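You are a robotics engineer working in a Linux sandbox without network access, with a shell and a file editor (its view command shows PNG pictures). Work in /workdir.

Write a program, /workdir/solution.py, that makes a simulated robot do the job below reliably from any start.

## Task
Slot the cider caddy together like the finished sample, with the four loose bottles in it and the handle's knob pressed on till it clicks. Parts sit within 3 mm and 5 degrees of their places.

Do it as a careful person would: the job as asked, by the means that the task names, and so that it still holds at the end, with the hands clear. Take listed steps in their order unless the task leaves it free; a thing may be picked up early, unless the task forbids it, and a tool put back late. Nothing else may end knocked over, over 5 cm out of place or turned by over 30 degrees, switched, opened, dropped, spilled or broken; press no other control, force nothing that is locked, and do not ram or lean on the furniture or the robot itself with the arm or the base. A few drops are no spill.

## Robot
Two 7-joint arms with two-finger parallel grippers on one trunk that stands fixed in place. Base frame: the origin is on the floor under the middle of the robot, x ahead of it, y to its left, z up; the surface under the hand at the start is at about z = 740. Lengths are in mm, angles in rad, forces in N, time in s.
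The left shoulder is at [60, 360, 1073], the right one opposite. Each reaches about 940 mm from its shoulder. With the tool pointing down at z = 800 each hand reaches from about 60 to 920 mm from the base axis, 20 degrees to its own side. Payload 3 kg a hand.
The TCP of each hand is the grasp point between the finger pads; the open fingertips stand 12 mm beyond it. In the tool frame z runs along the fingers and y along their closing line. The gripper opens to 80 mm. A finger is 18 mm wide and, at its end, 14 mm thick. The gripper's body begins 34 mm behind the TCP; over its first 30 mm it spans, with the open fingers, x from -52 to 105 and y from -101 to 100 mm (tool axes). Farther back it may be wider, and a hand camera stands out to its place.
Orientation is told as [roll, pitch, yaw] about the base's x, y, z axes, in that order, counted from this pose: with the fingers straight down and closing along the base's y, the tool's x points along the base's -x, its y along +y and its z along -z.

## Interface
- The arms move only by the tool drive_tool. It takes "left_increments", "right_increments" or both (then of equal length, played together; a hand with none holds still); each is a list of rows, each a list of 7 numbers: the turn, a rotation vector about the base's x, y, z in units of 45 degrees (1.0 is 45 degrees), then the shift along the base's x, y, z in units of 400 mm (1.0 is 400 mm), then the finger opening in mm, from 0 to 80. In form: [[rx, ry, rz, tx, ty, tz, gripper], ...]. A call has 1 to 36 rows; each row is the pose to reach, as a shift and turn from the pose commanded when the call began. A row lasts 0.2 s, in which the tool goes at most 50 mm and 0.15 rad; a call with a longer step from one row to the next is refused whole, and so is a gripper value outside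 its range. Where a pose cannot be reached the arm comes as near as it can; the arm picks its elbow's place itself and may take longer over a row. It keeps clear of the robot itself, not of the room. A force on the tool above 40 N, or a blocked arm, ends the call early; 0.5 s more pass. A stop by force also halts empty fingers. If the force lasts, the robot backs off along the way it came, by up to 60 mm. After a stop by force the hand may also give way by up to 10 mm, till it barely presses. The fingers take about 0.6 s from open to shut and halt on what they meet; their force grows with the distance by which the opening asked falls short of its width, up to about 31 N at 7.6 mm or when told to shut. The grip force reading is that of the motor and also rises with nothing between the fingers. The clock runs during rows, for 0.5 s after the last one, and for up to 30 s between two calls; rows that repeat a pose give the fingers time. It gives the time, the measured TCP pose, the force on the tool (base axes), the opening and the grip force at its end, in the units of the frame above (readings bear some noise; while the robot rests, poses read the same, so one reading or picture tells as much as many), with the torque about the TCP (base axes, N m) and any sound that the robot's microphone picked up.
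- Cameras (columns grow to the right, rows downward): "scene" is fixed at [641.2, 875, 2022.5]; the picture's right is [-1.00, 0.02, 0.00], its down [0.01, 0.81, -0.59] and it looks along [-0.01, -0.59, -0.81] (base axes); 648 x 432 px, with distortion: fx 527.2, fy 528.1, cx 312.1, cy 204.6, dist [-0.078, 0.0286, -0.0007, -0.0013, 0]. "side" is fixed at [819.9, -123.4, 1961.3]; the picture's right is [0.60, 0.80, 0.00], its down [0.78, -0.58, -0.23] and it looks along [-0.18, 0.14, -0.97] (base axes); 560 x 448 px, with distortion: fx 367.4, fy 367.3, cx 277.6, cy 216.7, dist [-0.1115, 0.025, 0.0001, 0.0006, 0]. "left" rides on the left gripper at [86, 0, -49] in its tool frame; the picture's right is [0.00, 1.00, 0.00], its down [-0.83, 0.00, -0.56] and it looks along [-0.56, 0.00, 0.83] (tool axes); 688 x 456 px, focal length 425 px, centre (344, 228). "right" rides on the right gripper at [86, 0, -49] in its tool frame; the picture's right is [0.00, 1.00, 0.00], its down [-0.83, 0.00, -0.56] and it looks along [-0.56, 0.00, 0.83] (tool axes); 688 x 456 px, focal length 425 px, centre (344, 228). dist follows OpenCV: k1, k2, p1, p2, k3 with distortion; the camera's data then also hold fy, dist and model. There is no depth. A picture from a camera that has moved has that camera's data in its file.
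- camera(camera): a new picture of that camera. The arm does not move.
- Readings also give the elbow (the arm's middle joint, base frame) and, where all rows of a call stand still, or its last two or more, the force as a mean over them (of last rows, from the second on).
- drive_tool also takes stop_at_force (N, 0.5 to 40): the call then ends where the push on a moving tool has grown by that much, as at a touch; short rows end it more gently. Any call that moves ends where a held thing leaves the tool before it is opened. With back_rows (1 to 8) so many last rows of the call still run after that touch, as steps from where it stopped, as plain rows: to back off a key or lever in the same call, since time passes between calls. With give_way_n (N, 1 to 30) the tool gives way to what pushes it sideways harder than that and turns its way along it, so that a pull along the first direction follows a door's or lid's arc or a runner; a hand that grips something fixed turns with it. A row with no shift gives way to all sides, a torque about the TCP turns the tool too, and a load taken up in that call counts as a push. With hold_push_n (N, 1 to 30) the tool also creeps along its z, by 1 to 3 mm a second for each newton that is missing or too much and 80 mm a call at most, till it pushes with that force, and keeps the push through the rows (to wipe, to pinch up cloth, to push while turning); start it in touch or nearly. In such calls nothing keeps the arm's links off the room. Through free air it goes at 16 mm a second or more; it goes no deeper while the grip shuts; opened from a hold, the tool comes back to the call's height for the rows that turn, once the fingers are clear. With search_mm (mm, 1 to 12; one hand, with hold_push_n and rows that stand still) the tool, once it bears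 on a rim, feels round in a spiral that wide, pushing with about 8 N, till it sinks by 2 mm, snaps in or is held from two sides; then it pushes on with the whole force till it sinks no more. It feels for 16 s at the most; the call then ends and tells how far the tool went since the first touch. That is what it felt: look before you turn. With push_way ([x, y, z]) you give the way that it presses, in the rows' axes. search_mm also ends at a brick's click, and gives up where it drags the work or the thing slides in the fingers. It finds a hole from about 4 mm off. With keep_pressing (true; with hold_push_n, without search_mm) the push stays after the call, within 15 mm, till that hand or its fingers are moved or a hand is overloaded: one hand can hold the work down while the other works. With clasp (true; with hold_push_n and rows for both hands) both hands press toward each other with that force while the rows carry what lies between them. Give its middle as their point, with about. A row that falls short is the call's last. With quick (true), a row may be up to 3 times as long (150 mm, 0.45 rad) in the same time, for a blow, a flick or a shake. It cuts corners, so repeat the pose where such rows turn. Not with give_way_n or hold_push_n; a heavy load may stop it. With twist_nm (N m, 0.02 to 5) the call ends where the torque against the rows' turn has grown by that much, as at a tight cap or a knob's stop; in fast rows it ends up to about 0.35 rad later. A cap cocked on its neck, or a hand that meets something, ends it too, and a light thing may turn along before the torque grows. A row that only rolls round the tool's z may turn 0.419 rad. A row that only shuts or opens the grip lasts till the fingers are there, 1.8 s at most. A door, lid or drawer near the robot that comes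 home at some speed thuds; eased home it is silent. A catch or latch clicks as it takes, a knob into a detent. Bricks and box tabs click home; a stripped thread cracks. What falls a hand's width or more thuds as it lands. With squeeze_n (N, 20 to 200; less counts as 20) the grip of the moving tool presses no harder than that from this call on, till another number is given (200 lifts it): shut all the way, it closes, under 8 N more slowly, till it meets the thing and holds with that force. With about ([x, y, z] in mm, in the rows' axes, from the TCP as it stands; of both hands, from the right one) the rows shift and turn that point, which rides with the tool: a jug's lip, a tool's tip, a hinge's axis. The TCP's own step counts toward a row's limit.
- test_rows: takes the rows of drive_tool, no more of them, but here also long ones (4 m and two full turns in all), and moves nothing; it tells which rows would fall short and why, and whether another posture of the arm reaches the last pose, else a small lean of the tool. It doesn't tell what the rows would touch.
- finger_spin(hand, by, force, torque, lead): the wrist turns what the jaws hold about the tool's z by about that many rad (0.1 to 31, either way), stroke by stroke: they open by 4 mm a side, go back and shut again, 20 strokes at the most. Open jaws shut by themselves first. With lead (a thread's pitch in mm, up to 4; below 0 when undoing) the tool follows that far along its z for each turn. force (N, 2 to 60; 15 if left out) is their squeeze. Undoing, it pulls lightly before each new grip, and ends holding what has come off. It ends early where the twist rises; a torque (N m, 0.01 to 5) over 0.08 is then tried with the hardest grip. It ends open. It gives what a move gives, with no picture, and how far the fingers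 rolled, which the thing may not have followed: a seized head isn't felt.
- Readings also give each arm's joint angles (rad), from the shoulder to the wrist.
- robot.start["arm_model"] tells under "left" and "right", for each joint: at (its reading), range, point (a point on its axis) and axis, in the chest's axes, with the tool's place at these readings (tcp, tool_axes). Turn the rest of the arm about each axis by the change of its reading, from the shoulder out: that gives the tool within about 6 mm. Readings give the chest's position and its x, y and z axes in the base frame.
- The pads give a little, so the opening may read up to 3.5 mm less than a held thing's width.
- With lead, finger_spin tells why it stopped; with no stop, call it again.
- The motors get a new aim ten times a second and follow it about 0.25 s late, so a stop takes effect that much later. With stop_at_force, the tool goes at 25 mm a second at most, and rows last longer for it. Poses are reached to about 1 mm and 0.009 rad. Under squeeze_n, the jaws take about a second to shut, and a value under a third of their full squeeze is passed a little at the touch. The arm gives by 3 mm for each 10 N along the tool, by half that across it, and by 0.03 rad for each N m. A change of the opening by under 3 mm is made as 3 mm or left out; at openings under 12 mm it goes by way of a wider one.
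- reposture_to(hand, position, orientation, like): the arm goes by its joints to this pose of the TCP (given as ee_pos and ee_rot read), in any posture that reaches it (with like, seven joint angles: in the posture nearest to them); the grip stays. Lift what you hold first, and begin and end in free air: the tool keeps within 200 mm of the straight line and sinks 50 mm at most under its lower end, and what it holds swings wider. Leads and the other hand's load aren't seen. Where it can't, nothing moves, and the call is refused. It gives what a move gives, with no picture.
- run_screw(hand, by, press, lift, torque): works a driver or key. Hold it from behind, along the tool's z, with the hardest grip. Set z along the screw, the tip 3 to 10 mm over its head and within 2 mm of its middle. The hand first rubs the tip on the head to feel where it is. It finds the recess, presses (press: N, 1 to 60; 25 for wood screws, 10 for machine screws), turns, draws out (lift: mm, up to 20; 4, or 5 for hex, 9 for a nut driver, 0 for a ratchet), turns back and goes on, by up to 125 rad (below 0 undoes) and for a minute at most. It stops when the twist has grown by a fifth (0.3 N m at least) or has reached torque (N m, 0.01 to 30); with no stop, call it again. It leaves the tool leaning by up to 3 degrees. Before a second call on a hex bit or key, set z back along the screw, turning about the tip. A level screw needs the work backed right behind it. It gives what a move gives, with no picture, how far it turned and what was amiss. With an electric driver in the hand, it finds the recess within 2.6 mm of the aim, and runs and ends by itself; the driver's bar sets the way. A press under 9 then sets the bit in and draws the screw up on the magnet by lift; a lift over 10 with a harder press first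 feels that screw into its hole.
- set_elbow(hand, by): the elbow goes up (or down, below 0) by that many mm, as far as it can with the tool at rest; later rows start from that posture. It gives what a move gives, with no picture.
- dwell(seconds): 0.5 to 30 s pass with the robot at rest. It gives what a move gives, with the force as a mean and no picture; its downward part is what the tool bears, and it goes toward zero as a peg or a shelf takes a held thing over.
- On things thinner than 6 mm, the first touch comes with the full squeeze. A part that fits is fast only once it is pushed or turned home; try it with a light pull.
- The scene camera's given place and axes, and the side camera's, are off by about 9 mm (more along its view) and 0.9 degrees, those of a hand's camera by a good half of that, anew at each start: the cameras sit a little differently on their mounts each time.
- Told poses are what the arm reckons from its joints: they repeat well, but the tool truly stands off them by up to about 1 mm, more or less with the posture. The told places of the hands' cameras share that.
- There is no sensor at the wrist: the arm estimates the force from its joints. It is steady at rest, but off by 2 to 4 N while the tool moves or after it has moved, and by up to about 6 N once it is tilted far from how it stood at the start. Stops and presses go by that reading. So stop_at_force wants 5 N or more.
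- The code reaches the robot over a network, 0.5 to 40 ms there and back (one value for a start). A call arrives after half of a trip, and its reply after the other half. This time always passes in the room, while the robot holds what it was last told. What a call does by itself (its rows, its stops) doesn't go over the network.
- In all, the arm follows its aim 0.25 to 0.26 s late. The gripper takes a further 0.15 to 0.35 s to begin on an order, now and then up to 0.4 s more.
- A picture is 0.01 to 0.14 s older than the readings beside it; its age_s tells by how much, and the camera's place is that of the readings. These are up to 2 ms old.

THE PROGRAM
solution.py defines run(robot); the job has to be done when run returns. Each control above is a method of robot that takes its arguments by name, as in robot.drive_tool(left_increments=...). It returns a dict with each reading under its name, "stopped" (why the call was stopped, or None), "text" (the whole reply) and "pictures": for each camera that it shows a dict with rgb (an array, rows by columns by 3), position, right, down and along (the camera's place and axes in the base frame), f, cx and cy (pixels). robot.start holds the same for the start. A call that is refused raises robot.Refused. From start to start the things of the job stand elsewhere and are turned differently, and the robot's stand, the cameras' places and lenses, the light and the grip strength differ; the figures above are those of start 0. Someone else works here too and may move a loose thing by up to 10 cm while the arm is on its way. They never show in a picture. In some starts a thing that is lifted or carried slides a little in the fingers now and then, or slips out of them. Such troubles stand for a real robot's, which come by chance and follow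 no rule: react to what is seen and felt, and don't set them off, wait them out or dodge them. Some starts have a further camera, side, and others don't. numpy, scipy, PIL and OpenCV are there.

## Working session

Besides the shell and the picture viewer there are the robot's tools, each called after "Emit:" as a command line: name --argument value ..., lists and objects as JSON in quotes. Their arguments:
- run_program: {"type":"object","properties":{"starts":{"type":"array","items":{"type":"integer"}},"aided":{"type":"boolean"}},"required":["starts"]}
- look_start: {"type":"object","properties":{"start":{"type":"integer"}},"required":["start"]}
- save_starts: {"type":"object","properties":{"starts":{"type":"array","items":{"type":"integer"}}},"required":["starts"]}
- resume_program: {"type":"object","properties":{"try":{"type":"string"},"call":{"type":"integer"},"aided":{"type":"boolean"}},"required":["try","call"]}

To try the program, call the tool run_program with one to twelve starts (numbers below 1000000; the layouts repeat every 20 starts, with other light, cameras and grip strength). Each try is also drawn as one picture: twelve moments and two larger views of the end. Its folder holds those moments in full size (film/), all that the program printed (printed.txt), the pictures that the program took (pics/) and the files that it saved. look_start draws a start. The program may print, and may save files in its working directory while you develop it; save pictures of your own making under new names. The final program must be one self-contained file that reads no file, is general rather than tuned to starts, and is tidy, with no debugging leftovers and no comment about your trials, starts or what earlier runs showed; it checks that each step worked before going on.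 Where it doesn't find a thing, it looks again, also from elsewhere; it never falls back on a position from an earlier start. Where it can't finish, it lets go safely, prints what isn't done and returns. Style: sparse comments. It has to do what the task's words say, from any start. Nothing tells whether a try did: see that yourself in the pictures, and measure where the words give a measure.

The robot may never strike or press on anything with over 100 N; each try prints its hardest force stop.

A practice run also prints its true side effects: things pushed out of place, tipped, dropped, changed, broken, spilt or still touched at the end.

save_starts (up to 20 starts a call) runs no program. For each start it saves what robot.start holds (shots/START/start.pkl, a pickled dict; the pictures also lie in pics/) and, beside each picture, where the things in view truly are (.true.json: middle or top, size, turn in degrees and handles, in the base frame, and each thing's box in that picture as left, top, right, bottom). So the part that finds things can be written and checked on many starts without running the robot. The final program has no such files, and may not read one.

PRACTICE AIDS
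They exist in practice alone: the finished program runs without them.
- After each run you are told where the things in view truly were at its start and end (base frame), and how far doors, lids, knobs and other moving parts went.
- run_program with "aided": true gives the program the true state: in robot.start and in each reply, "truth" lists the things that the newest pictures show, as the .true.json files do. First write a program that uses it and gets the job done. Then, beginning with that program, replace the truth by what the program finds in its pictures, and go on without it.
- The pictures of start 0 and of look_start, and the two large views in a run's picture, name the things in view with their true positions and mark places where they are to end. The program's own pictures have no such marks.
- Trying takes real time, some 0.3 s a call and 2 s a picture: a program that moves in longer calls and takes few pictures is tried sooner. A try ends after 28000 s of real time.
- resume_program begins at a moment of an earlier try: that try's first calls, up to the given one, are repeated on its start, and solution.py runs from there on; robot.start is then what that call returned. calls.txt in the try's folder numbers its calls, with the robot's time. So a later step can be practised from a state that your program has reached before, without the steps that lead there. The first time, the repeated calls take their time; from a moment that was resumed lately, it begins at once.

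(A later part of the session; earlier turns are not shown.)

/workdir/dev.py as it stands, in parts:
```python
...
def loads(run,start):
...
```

View /workdir/v/a.png

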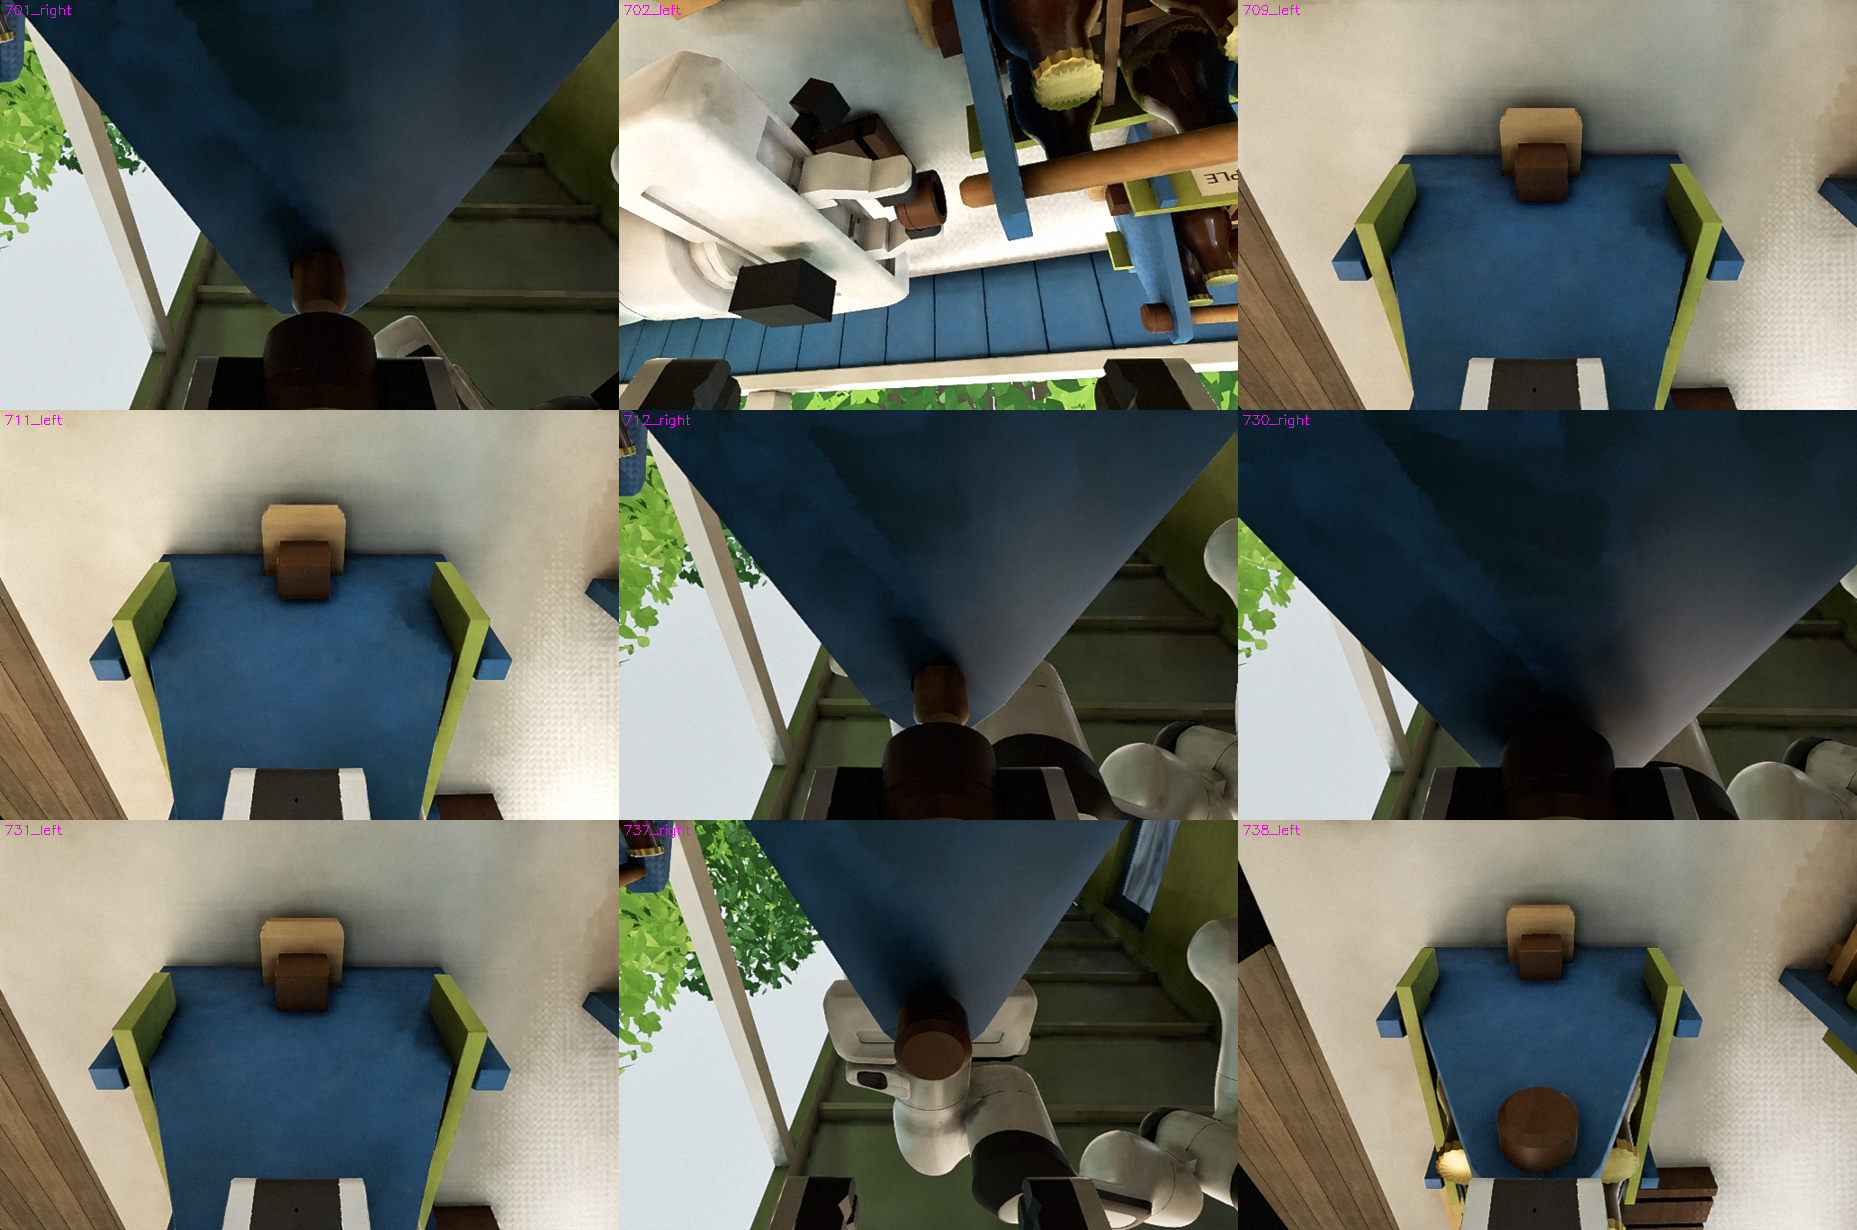

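```bash
cd /workdir && python3 - <<'E'
from dev import *
log,pics=loads(13,14)
for i,(n,k,o) in enumerate(log):
    if o and n=='camera' and o.get('truth') and i>15:
        tr=o['truth'];tr=tr['things'] if isinstance(tr,dict) else tr
        print(i,k['camera'],[(x['name'][-4:],x['centre'][1],x['tilt'] if 'end' in x['name'] else x['centre'][2]) for x in tr if x['name'] in('caddy end','caddy handle','handle knob','caddy floor')])
E
```

```text
20 right [('loor', 22.0, 754.0), (' end', 95.0, 0), (' end', -47.0, 2), ('ndle', 27.0, 919.0), ('knob', -108.0, 920.0)]
21 left [('loor', 22.0, 754.0), (' end', 95.0, 0), (' end', -47.0, 2), ('ndle', 27.0, 919.0), ('knob', -108.0, 920.0)]
23 right [('loor', 22.0, 754.0), (' end', 95.0, 0), (' end', -47.0, 2), ('ndle', 27.0, 919.0), ('knob', -104.0, 918.0)]
24 left [('loor', 22.0, 754.0), (' end', 95.0, 0), (' end', -47.0, 2), ('ndle', 27.0, 919.0), ('knob', -104.0, 919.0)]
27 right [('loor', 22.0, 754.0), (' end', 95.0, 0), (' end', -47.0, 2), ('ndle', 27.0, 919.0), ('knob', -89.0, 918.0)]
28 left [('loor', 22.0, 754.0), (' end', 95.0, 0), (' end', -47.0, 2), ('ndle', 27.0, 919.0), ('knob', -89.0, 918.0)]
35 left [('loor', 22.0, 754.0), (' end', 95.0, 0), (' end', -47.0, 2), ('ndle', 27.0, 919.0), ('knob', -90.0, 918.0)]
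37 left [('loor', 22.0, 754.0), (' end', 94.0, 1), (' end', -48.0, 2), ('ndle', 25.0, 919.0), ('knob', -90.0, 918.0)]
38 right [('loor', 22.0, 754.0), (' end', 94.0, 1), (' end', -48.0, 2), ('ndle', 25.0, 919.0), ('knob', -90.0, 918.0)]
56 right [('loor', 22.0, 754.0), (' end', 96.0, 0), (' end', -48.0, 2), ('ndle', 26.0, 919.0), ('knob', -65.0, 919.0)]
57 left [('loor', 22.0, 754.0), (' end', 96.0, 0), (' end', -48.0, 2), ('ndle', 26.0, 919.0), ('knob', -65.0, 919.0)]
63 right [('loor', 22.0, 754.0), (' end', 95.0, 0), (' end', -46.0, 3), ('ndle', 24.0, 919.0), ('knob', -68.0, 919.0)]
64 left [('loor', 22.0, 754.0), (' end', 95.0, 0), (' end', -46.0, 3), ('ndle', 24.0, 919.0), ('knob', -68.0, 919.0)]
```

```bash
cd /workdir && ls && wc -l src/*.py && cat bexp.sh exp.py hooks.py
```

```text
bexp.sh
dev.py
ek.py
exp.py
exp_base.py
hooks.py
lab.pkl
lay.py
mkres.py
mkworlds.py
mock.py
mont.py
pics
rect.py
res.pkl
runs
shots
solution.py
src
start0
sum.sh
t.py
t1.py
t2.py
t3.py
t4.py
t5.py
tl.py
v
worlds
  239 src/a_geometry.py
   70 src/b_parts.py
   26 src/c0_colour.py
  227 src/c_vision.py
   83 src/d_search.py
  329 src/e_arm.py
  156 src/f_bench.py
  194 src/g_plan.py
  278 src/h_job.py
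    8 src/z_note.py
 1610 total
cd /workdir; cat src/*.py exp.py hooks.py > solution.py
def run(robot):
    import pickle,time,traceback
    NOTE_FILE[0]=open('notes.txt','w')
    b=Job(robot)
    def dump(tag):
        pickle.dump(([(t.name,t.T) for t in b.things],{a.side:a.mount.T for a in b.arms},b.outline),open(tag+'.pkl','wb'))
    try:
        b.survey();dump('world')
        note('cpu',time.process_time(),len(robot.log))
        b.lay_floor()
        for seat in b.seats[:-1]:
            note('cpu',round(time.process_time()),len(robot.log))
            b.fill(seat)
    except Exception as e:
        print(repr(e),[f.name for f in traceback.extract_tb(e.__traceback__)],sum(s.thing is not None for s in b.seats))
    dump('end')


import pickle as _pk
class _Log:
    def __init__(s,r): s._r=r; s.start=r.start; s.Refused=r.Refused; s.log=[('start',{},s._slim(r.start))]
    def _slim(s,o): return {k:(v if k!='pictures' else {c:{a:b for a,b in p.items() if a!='rgb'} for c,p in v.items()}) for k,v in o.items()}
    def __getattr__(s,n):
        def f(**k):
            try: o=getattr(s._r,n)(**k)
            except s.Refused as e:
                s.log.append((n,dict(k,why=str(e)),None)); raise
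            s.log.append((n,k,s._slim(o))); return o
        return f
_run=run
def run(robot):
    r=_Log(robot)
    try: _run(r)
    finally: _pk.dump(r.log,open('log.pkl','wb'))
_SH={s.name:s for s in (FLOOR,END,RAIL,PEG,RACK,REST,LOWER,UPPER,HOLDER,KNOB,HANDLE,BOTTLE)}
def dump(b,tag):
    _pk.dump(([(t.name,t.T) for t in b.things],{a.side:a.mount.T for a in b.arms},b.outline),open(tag+'.pkl','wb'))
    r=b.left.robot
    _pk.dump(dict(calls=len(r.log)-1,start={k:r.start[k] for k in('arm_model','chest position','chest axes')}),open(tag+'.meta','wb'))
def restore(robot,state):
    (th,ms,ol),meta=state
    robot.start={**meta['start'],**robot.start}
    b=Job(robot);b.things+=[Thing(_SH[n],np.array(T)) for n,T in th];b.outline=np.array(ol,np.float32);b.sample=b.things[1:16]
    for a in b.arms: a.mount.T=np.array(ms[a.side]);a.opening=round(a.width)
    b.floor=b.things[0];b.site=b.floor.T
    for s in b.seats:
        for t in b.loose(s.shape):
            if norm(t.middle-apply(b.floor.T@s.T,s.shape.middle))<6: s.thing=t;break
    return b
```

```bash
cd /workdir && cat src/a_geometry.py src/b_parts.py
```

```text
"""Slots the cider caddy together with two arms, guided by the hand cameras."""
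import itertools

import cv2
import numpy as np
from scipy import ndimage
from scipy.sparse.csgraph import dijkstra
from scipy.spatial.transform import Rotation

TABLE = 740.0
X, Y, Z = np.eye(3)
DOWN = np.diag([-1.0, 1.0, -1.0])
rad = np.radians
norm = np.linalg.norm


# ---------------------------------------------------------------- poses

def pose(p=(0, 0, 0), R=None):
    T = np.eye(4)
    T[:3, 3] = p
    if R is not None:
        T[:3, :3] = R
    return T


def turn(v):
    return cv2.Rodrigues(np.asarray(v, float))[0]


def turn_of(R):
    return Rotation.from_matrix(R[:3, :3]).as_rotvec()


def spin(axis, degrees):
    return pose(R=turn(axis * rad(degrees)))


def at(x=0.0, y=0.0, z=0.0, yaw=0.0):
    return pose((x, y, z), turn(Z * rad(yaw)))


def inv(T):
    return pose(-T[:3, :3].T @ T[:3, 3], T[:3, :3].T)


def apply(T, points):
    return np.asarray(points, float) @ T[:3, :3].T + T[:3, 3]


def shifted(T, by):
    return pose(T[:3, 3] + by, T[:3, :3])


def trued(T):
    return pose(T[:3, 3], turn(turn_of(T)))


def nudged(T, step):
    return trued(T @ pose(step[:3], turn(step[3:])))


def step_between(A, B):
    D = inv(A) @ B
    return np.r_[D[:3, 3], turn_of(D)]


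def gap(A, B):
    step = step_between(A, B)
    return norm(step[:3]), np.degrees(norm(step[3:]))


def blend(A, B, share):
    R = turn(share * turn_of(B[:3, :3] @ A[:3, :3].T)) @ A[:3, :3]
    return pose(A[:3, 3] + share * (B[:3, 3] - A[:3, 3]), R)


def heading(T):
    return np.degrees(np.arctan2(T[1, 0], T[0, 0]))


def unit(v):
    return v / np.maximum(norm(v, axis=-1, keepdims=True), 1e-9)


def wrap(degrees, period=360):
    return (degrees + period / 2) % period - period / 2


# ---------------------------------------------------------------- solids

class Outline:
    """Signed distance to a polygon with holes, from a raster."""
    CELL, RIM = 0.25, 12.0

    def __init__(self, loops):
        self.low = loops[0].min(0) - self.RIM
        self.high = loops[0].max(0) + self.RIM
        size = ((self.high - self.low) / self.CELL).astype(int) + 2
        solid = np.zeros(size[::-1], np.uint8)
        for k, loop in enumerate(loops):
            corners = np.round((loop - self.low) / self.CELL * 16).astype(np.int32)
            cv2.fillPoly(solid, [corners], int(k == 0), shift=4)
        outer, inner = (cv2.distanceTransform(m, cv2.DIST_L2, cv2.DIST_MASK_PRECISE) for m in (1 - solid, solid))
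        self.field = np.where(solid, 1 - inner, outer) * self.CELL

    def distance(self, u, v):
        cu, cv = np.clip(u, self.low[0], self.high[0]), np.clip(v, self.low[1], self.high[1])
        d = self.field[((cv - self.low[1]) / self.CELL + 0.5).astype(int), ((cu - self.low[0]) / self.CELL + 0.5).astype(int)]
        out = np.hypot(u - cu, v - cv)
        return np.where(out > 0, np.maximum(np.hypot(d, out), out + self.RIM), d)


def oriented(loop, sign):
    loop = np.array(loop, float)
    area = np.sum(loop[:, 0] * np.roll(loop[:, 1], -1) - loop[:, 1] * np.roll(loop[:, 0], -1))
    return loop if area * sign > 0 else loop[::-1]


class Prism:
    """A polygon with holes, drawn out along one axis."""

    def __init__(self, colour, outline, axis, low, high, holes=()):
        self.colour, self.axis, self.low, self.high = colour, axis, low, high
        self.uv = [k for k in range(3) if k != axis]
        loops = [oriented(outline, 1)] + [oriented(h, -1) for h in holes]
        self.outline = Outline(loops)
        self.edges, self.patches = [], []
        w = np.eye(3)[axis]
        for loop in loops:
            corners = np.zeros((len(loop), 3))
            corners[:, self.uv] = loop
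            if loop is loops[0]:
                self.patches += [corners + low * w, corners + high * w]
                self.patches += [np.array([a + low * w, b + low * w, b + high * w, a + high * w])
                                 for a, b in zip(corners, np.roll(corners, -1, 0))]
            side = np.roll(loop, -1, 0) - loop
            normals = np.zeros_like(corners)
            normals[:, self.uv] = unit(side[:, ::-1] * [1, -1])
            for k, (a, b) in enumerate(zip(corners, np.roll(corners, -1, 0))):
                self.edges += [(a + low * w, b + low * w, normals[k], -w), (a + high * w, b + high * w, normals[k], w),
                               (a + low * w, a + high * w, normals[k], normals[k - 1])]

    def distance(self, p):
        flat = self.outline.distance(p[..., self.uv[0]], p[..., self.uv[1]])
        deep = np.abs(p[..., self.axis] - (self.low + self.high) / 2) - (self.high - self.low) / 2
        return np.minimum(np.maximum(flat, deep), 0) + np.hypot(np.maximum(flat, 0), np.maximum(deep, 0))


class Lathe:
    """A profile of (radius, height) turned about z."""
    SIDES = 32

    def __init__(self, colour, profile):
        self.colour = colour
        profile = np.array(profile, float)
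        self.outline = Outline([np.r_[profile, profile[::-1] * [-1, 1]]])
        side = np.diff(profile, axis=0)
        normals = unit(side[:, ::-1] * [1, -1])
        step = 2 * np.pi / self.SIDES

        def round_(q, k):
            return np.array([q[0] * np.cos(k * step), q[0] * np.sin(k * step), q[1]])

        self.edges = []
        self.patches = [np.array([round_(q, k) for k in range(0, self.SIDES, 2)]) for q in profile[1:-1]]
        self.patches += [np.array([round_(q, k) for q in profile] + [round_(q, k + self.SIDES / 2) for q in profile[::-1]])
                         for k in range(0, self.SIDES // 2, 2)]
        for k, j in itertools.product(range(self.SIDES), range(1, len(profile) - 1)):
            self.edges.append((round_(profile[j], k), round_(profile[j], k + 1),
                               round_(normals[j - 1], k + 0.5), round_(normals[j], k + 0.5)))
            if abs(normals[j][0]) > 0.1:
                self.edges.append((round_(profile[j], k), round_(profile[j + 1], k),
                                   round_(normals[j], k - 0.5), round_(normals[j], k + 0.5)))

    def distance(self, p):
        return self.outline.distance(np.hypot(p[..., 0], p[..., 1]), p[..., 2])


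def rectangle(u0, u1, v0, v1):
    return [(u0, v0), (u1, v0), (u1, v1), (u0, v1)]


def circle(u, v, radius):
    return [(u + radius * np.cos(a), v + radius * np.sin(a)) for a in np.arange(24) * np.pi / 12]


def mirrored(half):
    return half + [(-u, v) for u, v in half[::-1]]


def block(colour, x, y, z):
    return Prism(colour, rectangle(*x, *y), 2, *z)


class Shape:
    """Solids that move as one, with points along their edges and over their faces."""

    def __init__(self, name, solids, pitch=3.0, sheen=0.03):
        self.name, self.solids, self.sheen = name, solids, sheen
        self.round = isinstance(solids[0], Lathe)
        patches = [patch for solid in solids for patch in solid.patches]
        self.corners, self.cuts = np.concatenate(patches), np.cumsum([len(patch) for patch in patches])[:-1]
        rows = []
        for solid in solids:
            for a, b, n1, n2 in solid.edges:
                count = max(1, int(norm(b - a) / pitch))
                rows += [np.r_[a + (b - a) * (k + 0.5) / count, unit(b - a), n1, n2, solid.colour] for k in range(count)]
        rows = np.array(rows)
        self.low, self.high = rows[:, :3].min(0), rows[:, :3].max(0)
        self.middle, self.radius = (self.low + self.high) / 2, norm(self.high - self.low) / 2
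        rows = rows[self.distance(rows[:, :3] + 0.5 * unit(rows[:, 6:9] + rows[:, 9:12])) > 0.1]
        self.points, self.tangents, self.n1, self.n2 = (rows[:, k:k + 3] for k in (0, 3, 6, 9))
        self.colours = rows[:, 12].astype(int)
        self.crease = np.sum(self.n1 * self.n2, 1) < 0.8
        self.hull = self.points[np.unique(np.round(self.points / 6), axis=0, return_index=True)[1]]

    def distance(self, p):
        return np.min([solid.distance(p) for solid in self.solids], 0)

    def entry(self, eye, points, short=1.0):
        """Share of the way from the eye to each point at which this shape is met; inf where it is not."""
        way = points - eye
        length = norm(way, axis=1)
        with np.errstate(divide="ignore", invalid="ignore"):
            t0, t1 = (self.low - 0.2 - eye) / way, (self.high + 0.2 - eye) / way
        t = np.maximum(np.minimum(t0, t1).max(1), 0)
        last = np.minimum(np.maximum(t0, t1).min(1), 1 - short / length)
        found = np.full(len(points), np.inf)
        live = np.flatnonzero(t < last)
        for _ in range(60):
            if not len(live):
                break
            d = self.distance(eye + way[live] * t[live, None])
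            met = d < -0.2
            found[live[met]] = t[live[met]]
            t[live] += np.maximum(d + 0.3, 0.8) / length[live]
            live = live[~met & (t[live] < last[live])]
        return found


# ---------------------------------------------------------------- the kit (origins: middle of the foot)

GREY, WOOD, BLUE, GREEN, BROWN, GOLD, BLACK = range(7)
SHOULDER, BOARD_TOP = 65.9, 28.0
END_X, PEG_X, RAIL_Y, RAIL_Z, HOLE_Z, CELL = 72.3, 88.9, 69.2, 50.0, 180.0, 34.8


def make_floor():
    half = [(110, -22), (110, 22), (SHOULDER, 22), (SHOULDER, 64)]
    outline = [(SHOULDER, -64), (SHOULDER, -22)] + half
    holes = [rectangle(s * 78.1, s * 99.6, -6.6, 6.6) for s in (1, -1)]
    solids = [Prism(WOOD, mirrored(outline), 2, 16, BOARD_TOP, holes)]
    for s in (1, -1):
        solids.append(block(WOOD, (s * 42, s * 58), (-60, 60), (0, 16)))
        solids.append(Prism(WOOD, [(s * 110, -22), (s * 116, -18), (s * 116, 18), (s * 110, 22)], 2, 18.5, 25.5))
    return Shape("floor", solids)


def make_end():
    half = [(88, 0), (88, 100), (76, 100), (73.9, 96), (73.9, 75), (64.7, 75), (64.7, 96), (22.3, 190), (13.3, 202.3)]
    return Shape("end", [Prism(BLUE, mirrored(half), 1, -6, 6, [rectangle(-22.7, 22.7, 15.4, 28.6), circle(0, HOLE_Z, 8.6)])])


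def make_rail():
    half = [(65.5, 0), (65.5, 25), (79.1, 25), (79.1, 0), (98, 0), (98, 50)]
    return Shape("rail", [Prism(GREEN, mirrored(half), 1, -4, 4)])


def make_divider(name, flip):
    half = [(63, 0), (63, 60), (7, 60), (4.6, 56), (4.6, 30)]
    return Shape(name, [Prism(WOOD, [(u, 60 - v if flip else v) for u, v in mirrored(half)], 1, -4, 4)])


def make_peg():
    half = [(4, 0), (6, 5), (6, 25), (12.9, 25), (12.9, 52)]
    return Shape("peg", [Prism(BROWN, mirrored(half), 1, -10, 10)], 2.0)


def make_rack():
    walls = [(-75, -59.5), (-50.5, -4.5), (4.5, 48.5), (61.5, 75)]
    return Shape("rack", [block(BROWN, (-50, 50), (-75, 75), (0, 8))] + [block(BROWN, (-50, 50), w, (8, 28)) for w in walls])


def make_rest():
    posts = [block(WOOD, (x - 6, x + 6), (s * 8.8, s * 22), (5, 25)) for x in (-55, 55) for s in (1, -1)]
    return Shape("rest", [block(WOOD, (-70, 70), (-22, 22), (0, 5))] + posts)


FLOOR, END, RAIL, PEG, RACK, REST = make_floor(), make_end(), make_rail(), make_peg(), make_rack(), make_rest()
LOWER, UPPER = make_divider("lower divider", False), make_divider("upper divider", True)
HOLDER = Shape("holder", [Prism(WOOD, rectangle(-60, 60, -25, 25), 2, 0, 30,
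                                [rectangle(x - 11, x + 11, -6.6, 6.6) for x in (-30, 30)])])
KNOB = Shape("knob", [Lathe(BROWN, [(0, 0), (14, 0), (14, 18), (11, 21), (0, 21)])], 2.0)
HANDLE = Shape("handle", [Lathe(BROWN, [(0, 0), (11, 0), (14, 3), (14, 15.8), (0, 15.8)]),
                          Lathe(WOOD, [(0, 15.8), (8, 15.8), (8, 182), (5, 187), (0, 187)])], 2.5)
BOTTLE = Shape("bottle", [Lathe(BROWN, [(0, 0), (23.5, 0), (25.5, 3), (25.5, 72), (22.3, 84), (15.3, 98), (12.3, 110), (12, 126), (0, 126)]),
                          Lathe(GOLD, [(0, 126), (14, 126), (13.5, 132), (0, 132)])], sheen=0.25)

# The gripper, in the tool frame. A finger's pad lies at y = 0; BLIND is the room it may hide from the hand's camera.
FINGER = Shape("finger", [Prism(BLACK, [(0, 12), (14, 12), (14, -4), (24, -24), (24, -36), (9, -36), (8, -5), (0, -4)], 0, -9.5, 9.5)])
BLIND = Shape("blind", [Prism(BLACK, [(-1, 13.5), (16, 13.5), (17, -4), (27, -24), (27, -40), (-1, -40)], 0, -11, 11)])
PALM = Shape("palm", [
    Prism(GREY, mirrored([(93, -34), (101, -44), (101, -112)]), 0, -21, 21),
    Prism(GREY, circle(0, 0, 47)[::2], 2, -250, -98), block(GREY, (-60, 30), (-92, 92), (-150, -108)),
    block(BLACK, (-52, -21), (-15, 15), (-85, -44)),
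    Prism(BLACK, [(21, -88), (68, -66), (68, -54), (88, -40), (112, -68), (92, -88), (21, -104)], 1, -18, 18)])
PAD = 4.0
LENS = pose((86, 0, -48), turn([0, 0, np.pi / 2]) @ turn([-rad(34.2), 0, 0]))
```

```bash
cd /workdir && cat src/c0_colour.py src/c_vision.py src/d_search.py
```

```text
def ramp(x, zero, one):
    return np.clip((x - zero) / (one - zero), 0, 1)


def classify(rgb):
    """For each pixel how well it suits each colour of the kit, with the table taken as grey."""
    logs = np.log(rgb + 6)
    red, blue, light = logs[..., 0] - logs[..., 1], logs[..., 2] - logs[..., 1], logs[..., 1]
    white = np.array([0.03, -0.11, 5.0])
    for spread_ in (0.12, 0.06):
        table = (np.hypot(red - white[0], blue - white[1]) < spread_) & (light > 4.1) & (light < 5.5)
        if table.mean() > 0.03:
            white = np.array([np.median(c[table][::7]) for c in (red, blue, light)], np.float32)
    cast = ramp(light, 5.58, 5.35)
    red, blue, light = red - white[0] * cast, blue - white[1] * cast, light - white[2]
    chroma, hue = np.hypot(red, blue), np.degrees(np.arctan2(blue, red))
    out = np.zeros(rgb.shape[:2] + (6,), np.float32)
    out[..., GREY] = ramp(chroma, 0.19, 0.11) * ramp(light, -1.1, -0.6)
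    out[..., WOOD] = ramp(chroma, 0.12, 0.2) * ramp(hue, -82, -74) * ramp(hue, -38, -48) * ramp(light, -1.7, -0.9)
    out[..., BLUE] = ramp(0.55 * blue - 0.8 * red, 0.12, 0.25)
    out[..., GREEN] = ramp(chroma, 0.2, 0.35) * ramp(hue, -135, -120) * ramp(hue, -82, -89)
    out[..., BROWN] = ramp(red, 0.06, 0.18) * np.maximum(ramp(hue, -72, -60) * ramp(light, -0.4, -0.85), ramp(hue, -48, -40))
    out[..., GOLD] = ramp(chroma, 0.14, 0.25) * ramp(hue, -100, -92) * ramp(hue, -66, -74)
    return out


# ---------------------------------------------------------------- seeing

class Thing:
    def __init__(self, shape, T):
        self.shape, self.T = shape, T

    @property
    def name(self):
        return self.shape.name

    @property
    def p(self):
        return self.T[:3, 3]

    @property
    def middle(self):
        return apply(self.T, self.shape.middle)

    def distance(self, points):
        return self.shape.distance(apply(inv(self.T), points))


def fingers(shape, tool, width):
    return [Thing(shape, tool @ at(yaw=yaw) @ at(y=width / 2)) for yaw in (0, 180)]


class Mount:
    """How a camera truly sits against its told place."""

    def __init__(self):
        self.T = np.eye(4)


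class Eye:
    """A hand's camera with the tool at some pose; hands are the parts of the robot that it may see."""

    def __init__(self, tool, mount, hands):
        self.told, self.mount, self.slack, self.hands = tool @ LENS, mount, np.eye(4), hands
        self.f, self.centre, self.size = np.array([425.0, 425.0]), np.array([343.5, 227.5]), np.array([688, 456])

    @property
    def T(self):
        return self.told @ self.mount.T @ self.slack

    def project(self, points):
        q = apply(inv(self.T), points)
        return q[..., :2] / np.maximum(q[..., 2:], 1.0) * self.f + self.centre

    def rays(self, pixels):
        flat = (np.asarray(pixels, float) - self.centre) / self.f
        return np.concatenate([flat, np.ones_like(flat[..., :1])], -1) @ self.T[:3, :3].T

    def inside(self, pixels, rim=2):
        return np.all((pixels > rim) & (pixels < self.size - 1 - rim), -1)

    def faces(self, thing):
        q = apply(inv(self.T), thing.middle)
        return np.all(np.abs(q[:2]) < (q[2] + 2 * thing.shape.radius) * self.size / 2 / self.f + thing.shape.radius)

    def cover(self, things, grow=0):
        """The pixels that these things take up."""
        mask = np.zeros(self.size[::-1], np.uint8)
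        for thing in things:
            corners = apply(thing.T, thing.shape.corners)
            pixels = self.project(corners)
            if ((corners - self.T[:3, 3]) @ self.T[:3, 2]).min() > 10 and self.inside(pixels, -100).any():
                for patch in np.split(np.round(pixels).astype(np.int32), thing.shape.cuts):
                    cv2.fillPoly(mask, [patch], 1)
        return cv2.dilate(mask, np.ones((2 * grow + 1, 2 * grow + 1), np.uint8)) > 0

    def first(self, points, things, short=1.0):
        """For each point the index of the nearest thing in front of it, or -1."""
        eye = self.T[:3, 3]
        best, index = np.full(len(points), np.inf), np.full(len(points), -1)
        length = norm(points - eye, axis=1)
        ways = (points - eye) / length[:, None]
        for k, thing in enumerate(things):
            to = thing.middle - eye
            near = np.flatnonzero((norm(np.cross(ways, to), axis=1) < thing.shape.radius) & (ways @ to - thing.shape.radius < length))
            if len(near):
                back = inv(thing.T)
                t = thing.shape.entry(apply(back, eye), apply(back, points[near]), short)
                closer = t < best[near]
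                best[near[closer]], index[near[closer]] = t[closer], k
        return index


class View(Eye):
    def __init__(self, picture, tool, mount, hands):
        axes = Rotation.from_matrix(np.array([picture["right"], picture["down"], picture["along"]]).T).as_matrix()
        super().__init__(pose(tool[:3, 3], axes @ LENS[:3, :3].T), mount, hands)
        self.smooth = cv2.GaussianBlur(picture["rgb"].astype(np.float32), (0, 0), 0.6)
        self.classes = classify(self.smooth)
        self.f = np.array([picture["f"], picture.get("fy", picture["f"])])
        self.centre = np.array([picture["cx"], picture["cy"]]) - 0.5
        self.size = np.array(self.smooth.shape[1::-1])


def sample(image, pixels):
    flat = pixels.reshape(-1, 2).astype(np.float32)
    padded = np.resize(flat, (-(-len(flat) // 256), 256, 2))
    layers = [cv2.remap(np.ascontiguousarray(image[..., k:k + 4]), padded, None, cv2.INTER_LINEAR,
                        borderMode=cv2.BORDER_REPLICATE).reshape(padded.size // 2, -1) for k in range(0, image.shape[2], 4)]
    return np.hstack(layers)[:len(flat)].reshape(*pixels.shape[:-1], -1)


class Edges:
    """The edge points of a thing that a view should show, and where the picture has them."""

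    def __init__(self, view, thing, others, reach):
        shape, self.view, self.thing = thing.shape, view, thing
        eye = apply(inv(thing.T), view.T[:3, 3])
        ways = unit(eye - shape.points)
        face1, face2 = np.sum(ways * shape.n1, 1), np.sum(ways * shape.n2, 1)
        rim = (face1 > 0) != (face2 > 0)
        world = apply(thing.T, shape.points)
        pixels = view.project(world)
        ahead = (world - view.T[:3, 3]) @ view.T[:3, 2] > 30
        index = np.flatnonzero((rim | (shape.crease & (np.minimum(face1, face2) > 0.1))) & ahead & view.inside(pixels, 4))
        if len(index):
            lifted = shape.points[index] + 0.4 * unit(shape.n1[index] + shape.n2[index])
            index = index[view.first(apply(thing.T, lifted), [thing] + others + view.hands) < 0]
        along = view.project(apply(thing.T, shape.points[index] + 0.5 * shape.tangents[index])) - pixels[index]
        keep = norm(along, axis=1) > 0.1
        index, along = index[keep], unit(along[keep])
        self.index, self.points, self.count = index, shape.points[index], len(index)
        self.rim = rim[index]
        if not self.count:
            self.normals, self.targets, self.weights = np.zeros((0, 2)), np.zeros((0, 2)), np.zeros(0)
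            return
        pixels, normals = pixels[index], along[:, ::-1] * [1, -1]
        outward = view.project(apply(thing.T, self.points + 0.5 * (shape.n1 + shape.n2)[index])) - pixels
        normals *= np.where(np.sum(outward * normals, 1) < 0, -1, 1)[:, None]
        self.normals = normals
        self.match(pixels, along, shape.colours[index], reach)

    def match(self, pixels, along, colours, reach):
        offsets = np.arange(-reach - 3, reach + 3.1, 0.5)
        line = pixels[:, None] + offsets[:, None] * self.normals[:, None]
        profile = np.mean([sample(self.view.smooth, line + k * along[:, None]) for k in (-1.5, 0, 1.5)], 0)
        rows = np.arange(self.count)
        own = sample(self.view.classes, line)[rows, :, colours]
        slope = norm(profile[:, 2:] - profile[:, :-2], axis=2)
        level = np.sqrt(profile[:, 6:-6].mean(2) / 128 + 0.15)
        left, here, right = slope[:, 4:-6], slope[:, 5:-5], slope[:, 6:-4]
        inner, outer = np.maximum(own[:, 1:-11], own[:, 3:-9]), own[:, 11:-1]
        likely = np.where(self.rim[:, None], (self.thing.shape.sheen + inner) * (1.3 - outer), 0.03 + np.minimum(inner, outer))
        strength = np.minimum(here / level, 25) * likely * ((here >= left) & (here > right))
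        offsets = offsets[6:-6]
        pick = np.argmax(strength * np.exp(-0.5 * (offsets / (0.7 * reach)) ** 2), 1)
        a, b, c = left[rows, pick], here[rows, pick], right[rows, pick]
        offset = offsets[pick] + 0.25 * np.clip((a - c) / np.minimum(a - 2 * b + c, -1e-6), -1, 1)
        self.targets = pixels + offset[:, None] * self.normals
        self.weights = np.clip((strength[rows, pick] - 2.0) / 8, 0, 1) * np.where(self.rim, 1.0, 0.5)

    def residuals(self):
        return np.sum((self.view.project(apply(self.thing.T, self.points)) - self.targets) * self.normals, 1)

    def slopes(self):
        """How the residuals change with a step of the thing and with a step of the camera."""
        to_camera = inv(self.view.T) @ self.thing.T
        q = apply(to_camera, self.points)
        n = self.normals * self.view.f
        g = np.c_[n, -np.sum(n * q[:, :2], 1) / q[:, 2]] / q[:, 2:]
        local = g @ to_camera[:3, :3]
        return np.c_[local, np.cross(self.points, local)], -np.c_[g, np.cross(q, g)]


def spread(shift, tilt=None, z=None, yaw=None):
    degrees = [tilt, tilt, tilt if yaw is None else yaw]
    return np.r_[shift, shift, shift if z is None else z, rad(degrees)]


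def carried(A):
    """Turns a small step of a frame into the step of a frame that stands at A in it."""
    R = A[:3, :3].T
    return np.block([[R, -R @ np.cross(np.eye(3), A[:3, 3])], [np.zeros((3, 3)), R]])


def fit(free, views, others=(), reaches=(8, 5, 3, 2), groups=(), mounts=(), slack=None):
    """Moves the things in free (thing: spread of its pose) till their edges lie on those of the views.

    A group (things, frame, spread) also moves as one; slack (view: spread) lets single pictures shift.
    Returns for each thing the share of its outline that was found and the number of outline points.
    """
    spreads = {**free, **{mount: spread(6, 0.6, 9) for mount in mounts}, **(slack or {}), **{k: g[2] for k, g in enumerate(groups)}}
    for view in slack or ():
        view.slack = np.eye(4)
    place = {owner: slice(6 * k, 6 * k + 6) for k, owner in enumerate(spreads)}
    stiffness = np.concatenate(list(spreads.values())) ** -2.0
    total = np.zeros(len(stiffness))
    links = {thing: [(thing, np.eye(6))] + [(k, carried(inv(frame) @ thing.T))
                                            for k, (members, frame, _) in enumerate(groups) if thing in members] for thing in free}
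    scene = list(free) + [o for o in others if o not in free]
    for reach in reaches:
        sets = [Edges(view, thing, [o for o in scene if o is not thing], reach) for view in views for thing in free if view.faces(thing)]
        sets = [e for e in sets if e.count]
        for scale in (0.5 * reach, 0.3 * reach, max(0.15 * reach, 0.5)):
            H, b = np.diag(stiffness), stiffness * total
            for e in sets:
                r = e.residuals()
                w = e.weights / (1 + (r / scale) ** 2) ** 2 / max(scale, 1.0) ** 2 * min(1.0, 100 / e.count)
                by_thing, by_camera = e.slopes()
                parts = [(place[owner], by_thing @ A) for owner, A in links[e.thing]]
                parts += [(place[owner], by_camera) for owner in (e.view.mount, e.view) if owner in place]
                for i, Ji in parts:
                    b[i] += Ji.T @ (w * r)
                    for j, Jj in parts:
                        H[i, j] += Ji.T @ (w[:, None] * Jj)
            step = -np.linalg.solve(H, b)
            total += step
            for k, (members, frame, _) in enumerate(groups):
                change = nudged(frame, step[place[k]]) @ inv(frame)
                for thing in members:
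                    thing.T = trued(change @ thing.T)
            for owner in (*free, *mounts):
                owner.T = nudged(owner.T, step[place[owner]])
            for view in slack or ():
                view.slack = nudged(view.slack, step[place[view]])
    quality = {}
    for thing in free:
        found = [((np.abs(e.residuals()) < 1.2) & (e.weights > 0.1))[e.rim] for e in sets if e.thing is thing]
        found = np.concatenate(found) if found else np.zeros(0)
        quality[thing] = (found.mean() if len(found) else 0.0, len(found))
    return quality


# ---------------------------------------------------------------- searching

ROOM = (370, 1120), (-680, 680)
RESTING = spread(15, 0.3, 0.5, 8)


class Template:
    """Points in and round some parts (shape, pose) as they rest, sorted by height and colour."""

    def __init__(self, parts, period=180, lowest=2.0, play=spread(0.01, 0.01)):
        self.parts, self.period, self.play = parts, period, play
        things = [Thing(shape, T) for shape, T in parts]
        points = np.concatenate([apply(t.T, t.shape.hull) for t in things])
        low, high = points.min(0), points.max(0)
        self.reach = norm(points[:, :2], axis=1).max() + 15
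        self.layers = []
        random = np.random.default_rng(0)
        foot = max(low[2] + 2, lowest)
        for z in np.linspace(foot, high[2] - 2.5, int(np.clip((high[2] - foot) / 6, 2, 7))):
            grid = np.stack(np.meshgrid(*(np.arange(low[k] - 12, high[k] + 12, 1.5) for k in (0, 1)), [z]), -1).reshape(-1, 3)
            solids = [(solid.colour, solid.distance(apply(inv(t.T), grid))) for t in things for solid in t.shape.solids]
            nearest = np.min([d for _, d in solids], 0)
            for colour in {c for c, _ in solids}:
                own = np.min([d for c, d in solids if c == colour], 0)
                inner, outer = grid[(own < -1) & (own > -14), :2], grid[(own < 11) & (nearest > 5), :2]
                if len(inner) > 8:
                    self.layers.append((z, colour, *(random.permutation(p)[:40] for p in (inner, outer))))


def standing(shape):
    return Template([(shape, at())], 0 if shape.round else 180, {BOTTLE: 80, PEG: 20, FLOOR: 20}.get(shape, 6))


def unexplained(views, known):
    return [{None: (~view.cover(list(known) + view.hands, 2)).astype(np.float32)} for view in views]


def evidence(views, known, z, colour, xs, ys):
    """How much the views agree that this colour lies at each cell of a level plane."""
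    plane = np.array([[xs[1] - xs[0], 0, xs[0]], [0, ys[1] - ys[0], ys[0]], [0, 0, z], [0, 0, 1]])
    sums = np.zeros((len(ys), len(xs), 2), np.float32)
    for view, free in zip(views, known):
        K = np.array([[view.f[0], 0, view.centre[0]], [0, view.f[1], view.centre[1]], [0, 0, 1]])
        H = K @ (inv(view.T) @ plane)[:3]
        if colour not in free:
            free[colour] = cv2.merge([(view.classes[..., colour] - view.classes[..., GREY]) * free[None], free[None]])
        ahead = H[2, 0] * np.arange(len(xs)) + H[2, 1] * np.arange(len(ys))[:, None] + H[2, 2] > 30
        sums += ahead[..., None] * cv2.warpPerspective(free[colour], H, (len(xs), len(ys)), flags=cv2.INTER_LINEAR | cv2.WARP_INVERSE_MAP)
    return sums[..., 0] / (sums[..., 1] + 0.5)


def search(template, views, known, area=ROOM, count=4, cell=3.0):
    """The likeliest places (score, pose on the table) of a template, leaving out what the known things explain."""
    rim = int(template.reach / cell) + 1
    xs, ys = (np.arange(low - rim * cell, high + rim * cell, cell) for low, high in area)
    free = unexplained(views, known)
    maps = [evidence(views, free, TABLE + z, colour, xs, ys) for z, colour, _, _ in template.layers]
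    rows, columns = len(ys) - 2 * rim, len(xs) - 2 * rim
    best, best_yaw = np.full((rows, columns), -9, np.float32), np.zeros((rows, columns))
    for yaw in np.arange(0, template.period or 1, np.clip(500 / template.reach, 4, 15)):
        R, score = at(yaw=yaw)[:2, :2], np.zeros((rows, columns), np.float32)
        for layer, (_, _, inner, outer) in zip(maps, template.layers):
            for points, weight in ((inner, 1.0), (outer, -0.4)):
                part = np.zeros_like(score)
                for i, j in np.round(points @ R.T / cell).astype(int) + rim:
                    part += layer[j:j + rows, i:i + columns]
                score += part * np.float32(weight / max(len(points), 1) / len(maps))
        best_yaw[score > best] = yaw
        best = np.maximum(best, score)
    peaks = np.argwhere((best == ndimage.maximum_filter(best, 11)) & (best > 0.1))
    peaks = sorted(peaks, key=lambda cell_: -best[tuple(cell_)])[:count]
    return [(best[j, i], at(xs[i + rim], ys[j + rim], TABLE, best_yaw[j, i])) for j, i in peaks]


def table_outline(views, known):
    """The table top as a convex polygon."""
    xs, ys = np.arange(300, 1300, 4.0), np.arange(-800, 800, 4.0)
    grey = evidence(views, unexplained(views, known), TABLE, GOLD, xs, ys) < -0.45
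    labels, _ = ndimage.label(ndimage.binary_opening(grey, iterations=4))
    rows, columns = np.nonzero(labels == np.argmax(np.bincount(labels.ravel())[1:]) + 1)
    return cv2.convexHull(np.c_[xs[columns], ys[rows]].astype(np.float32))[:, 0]
```

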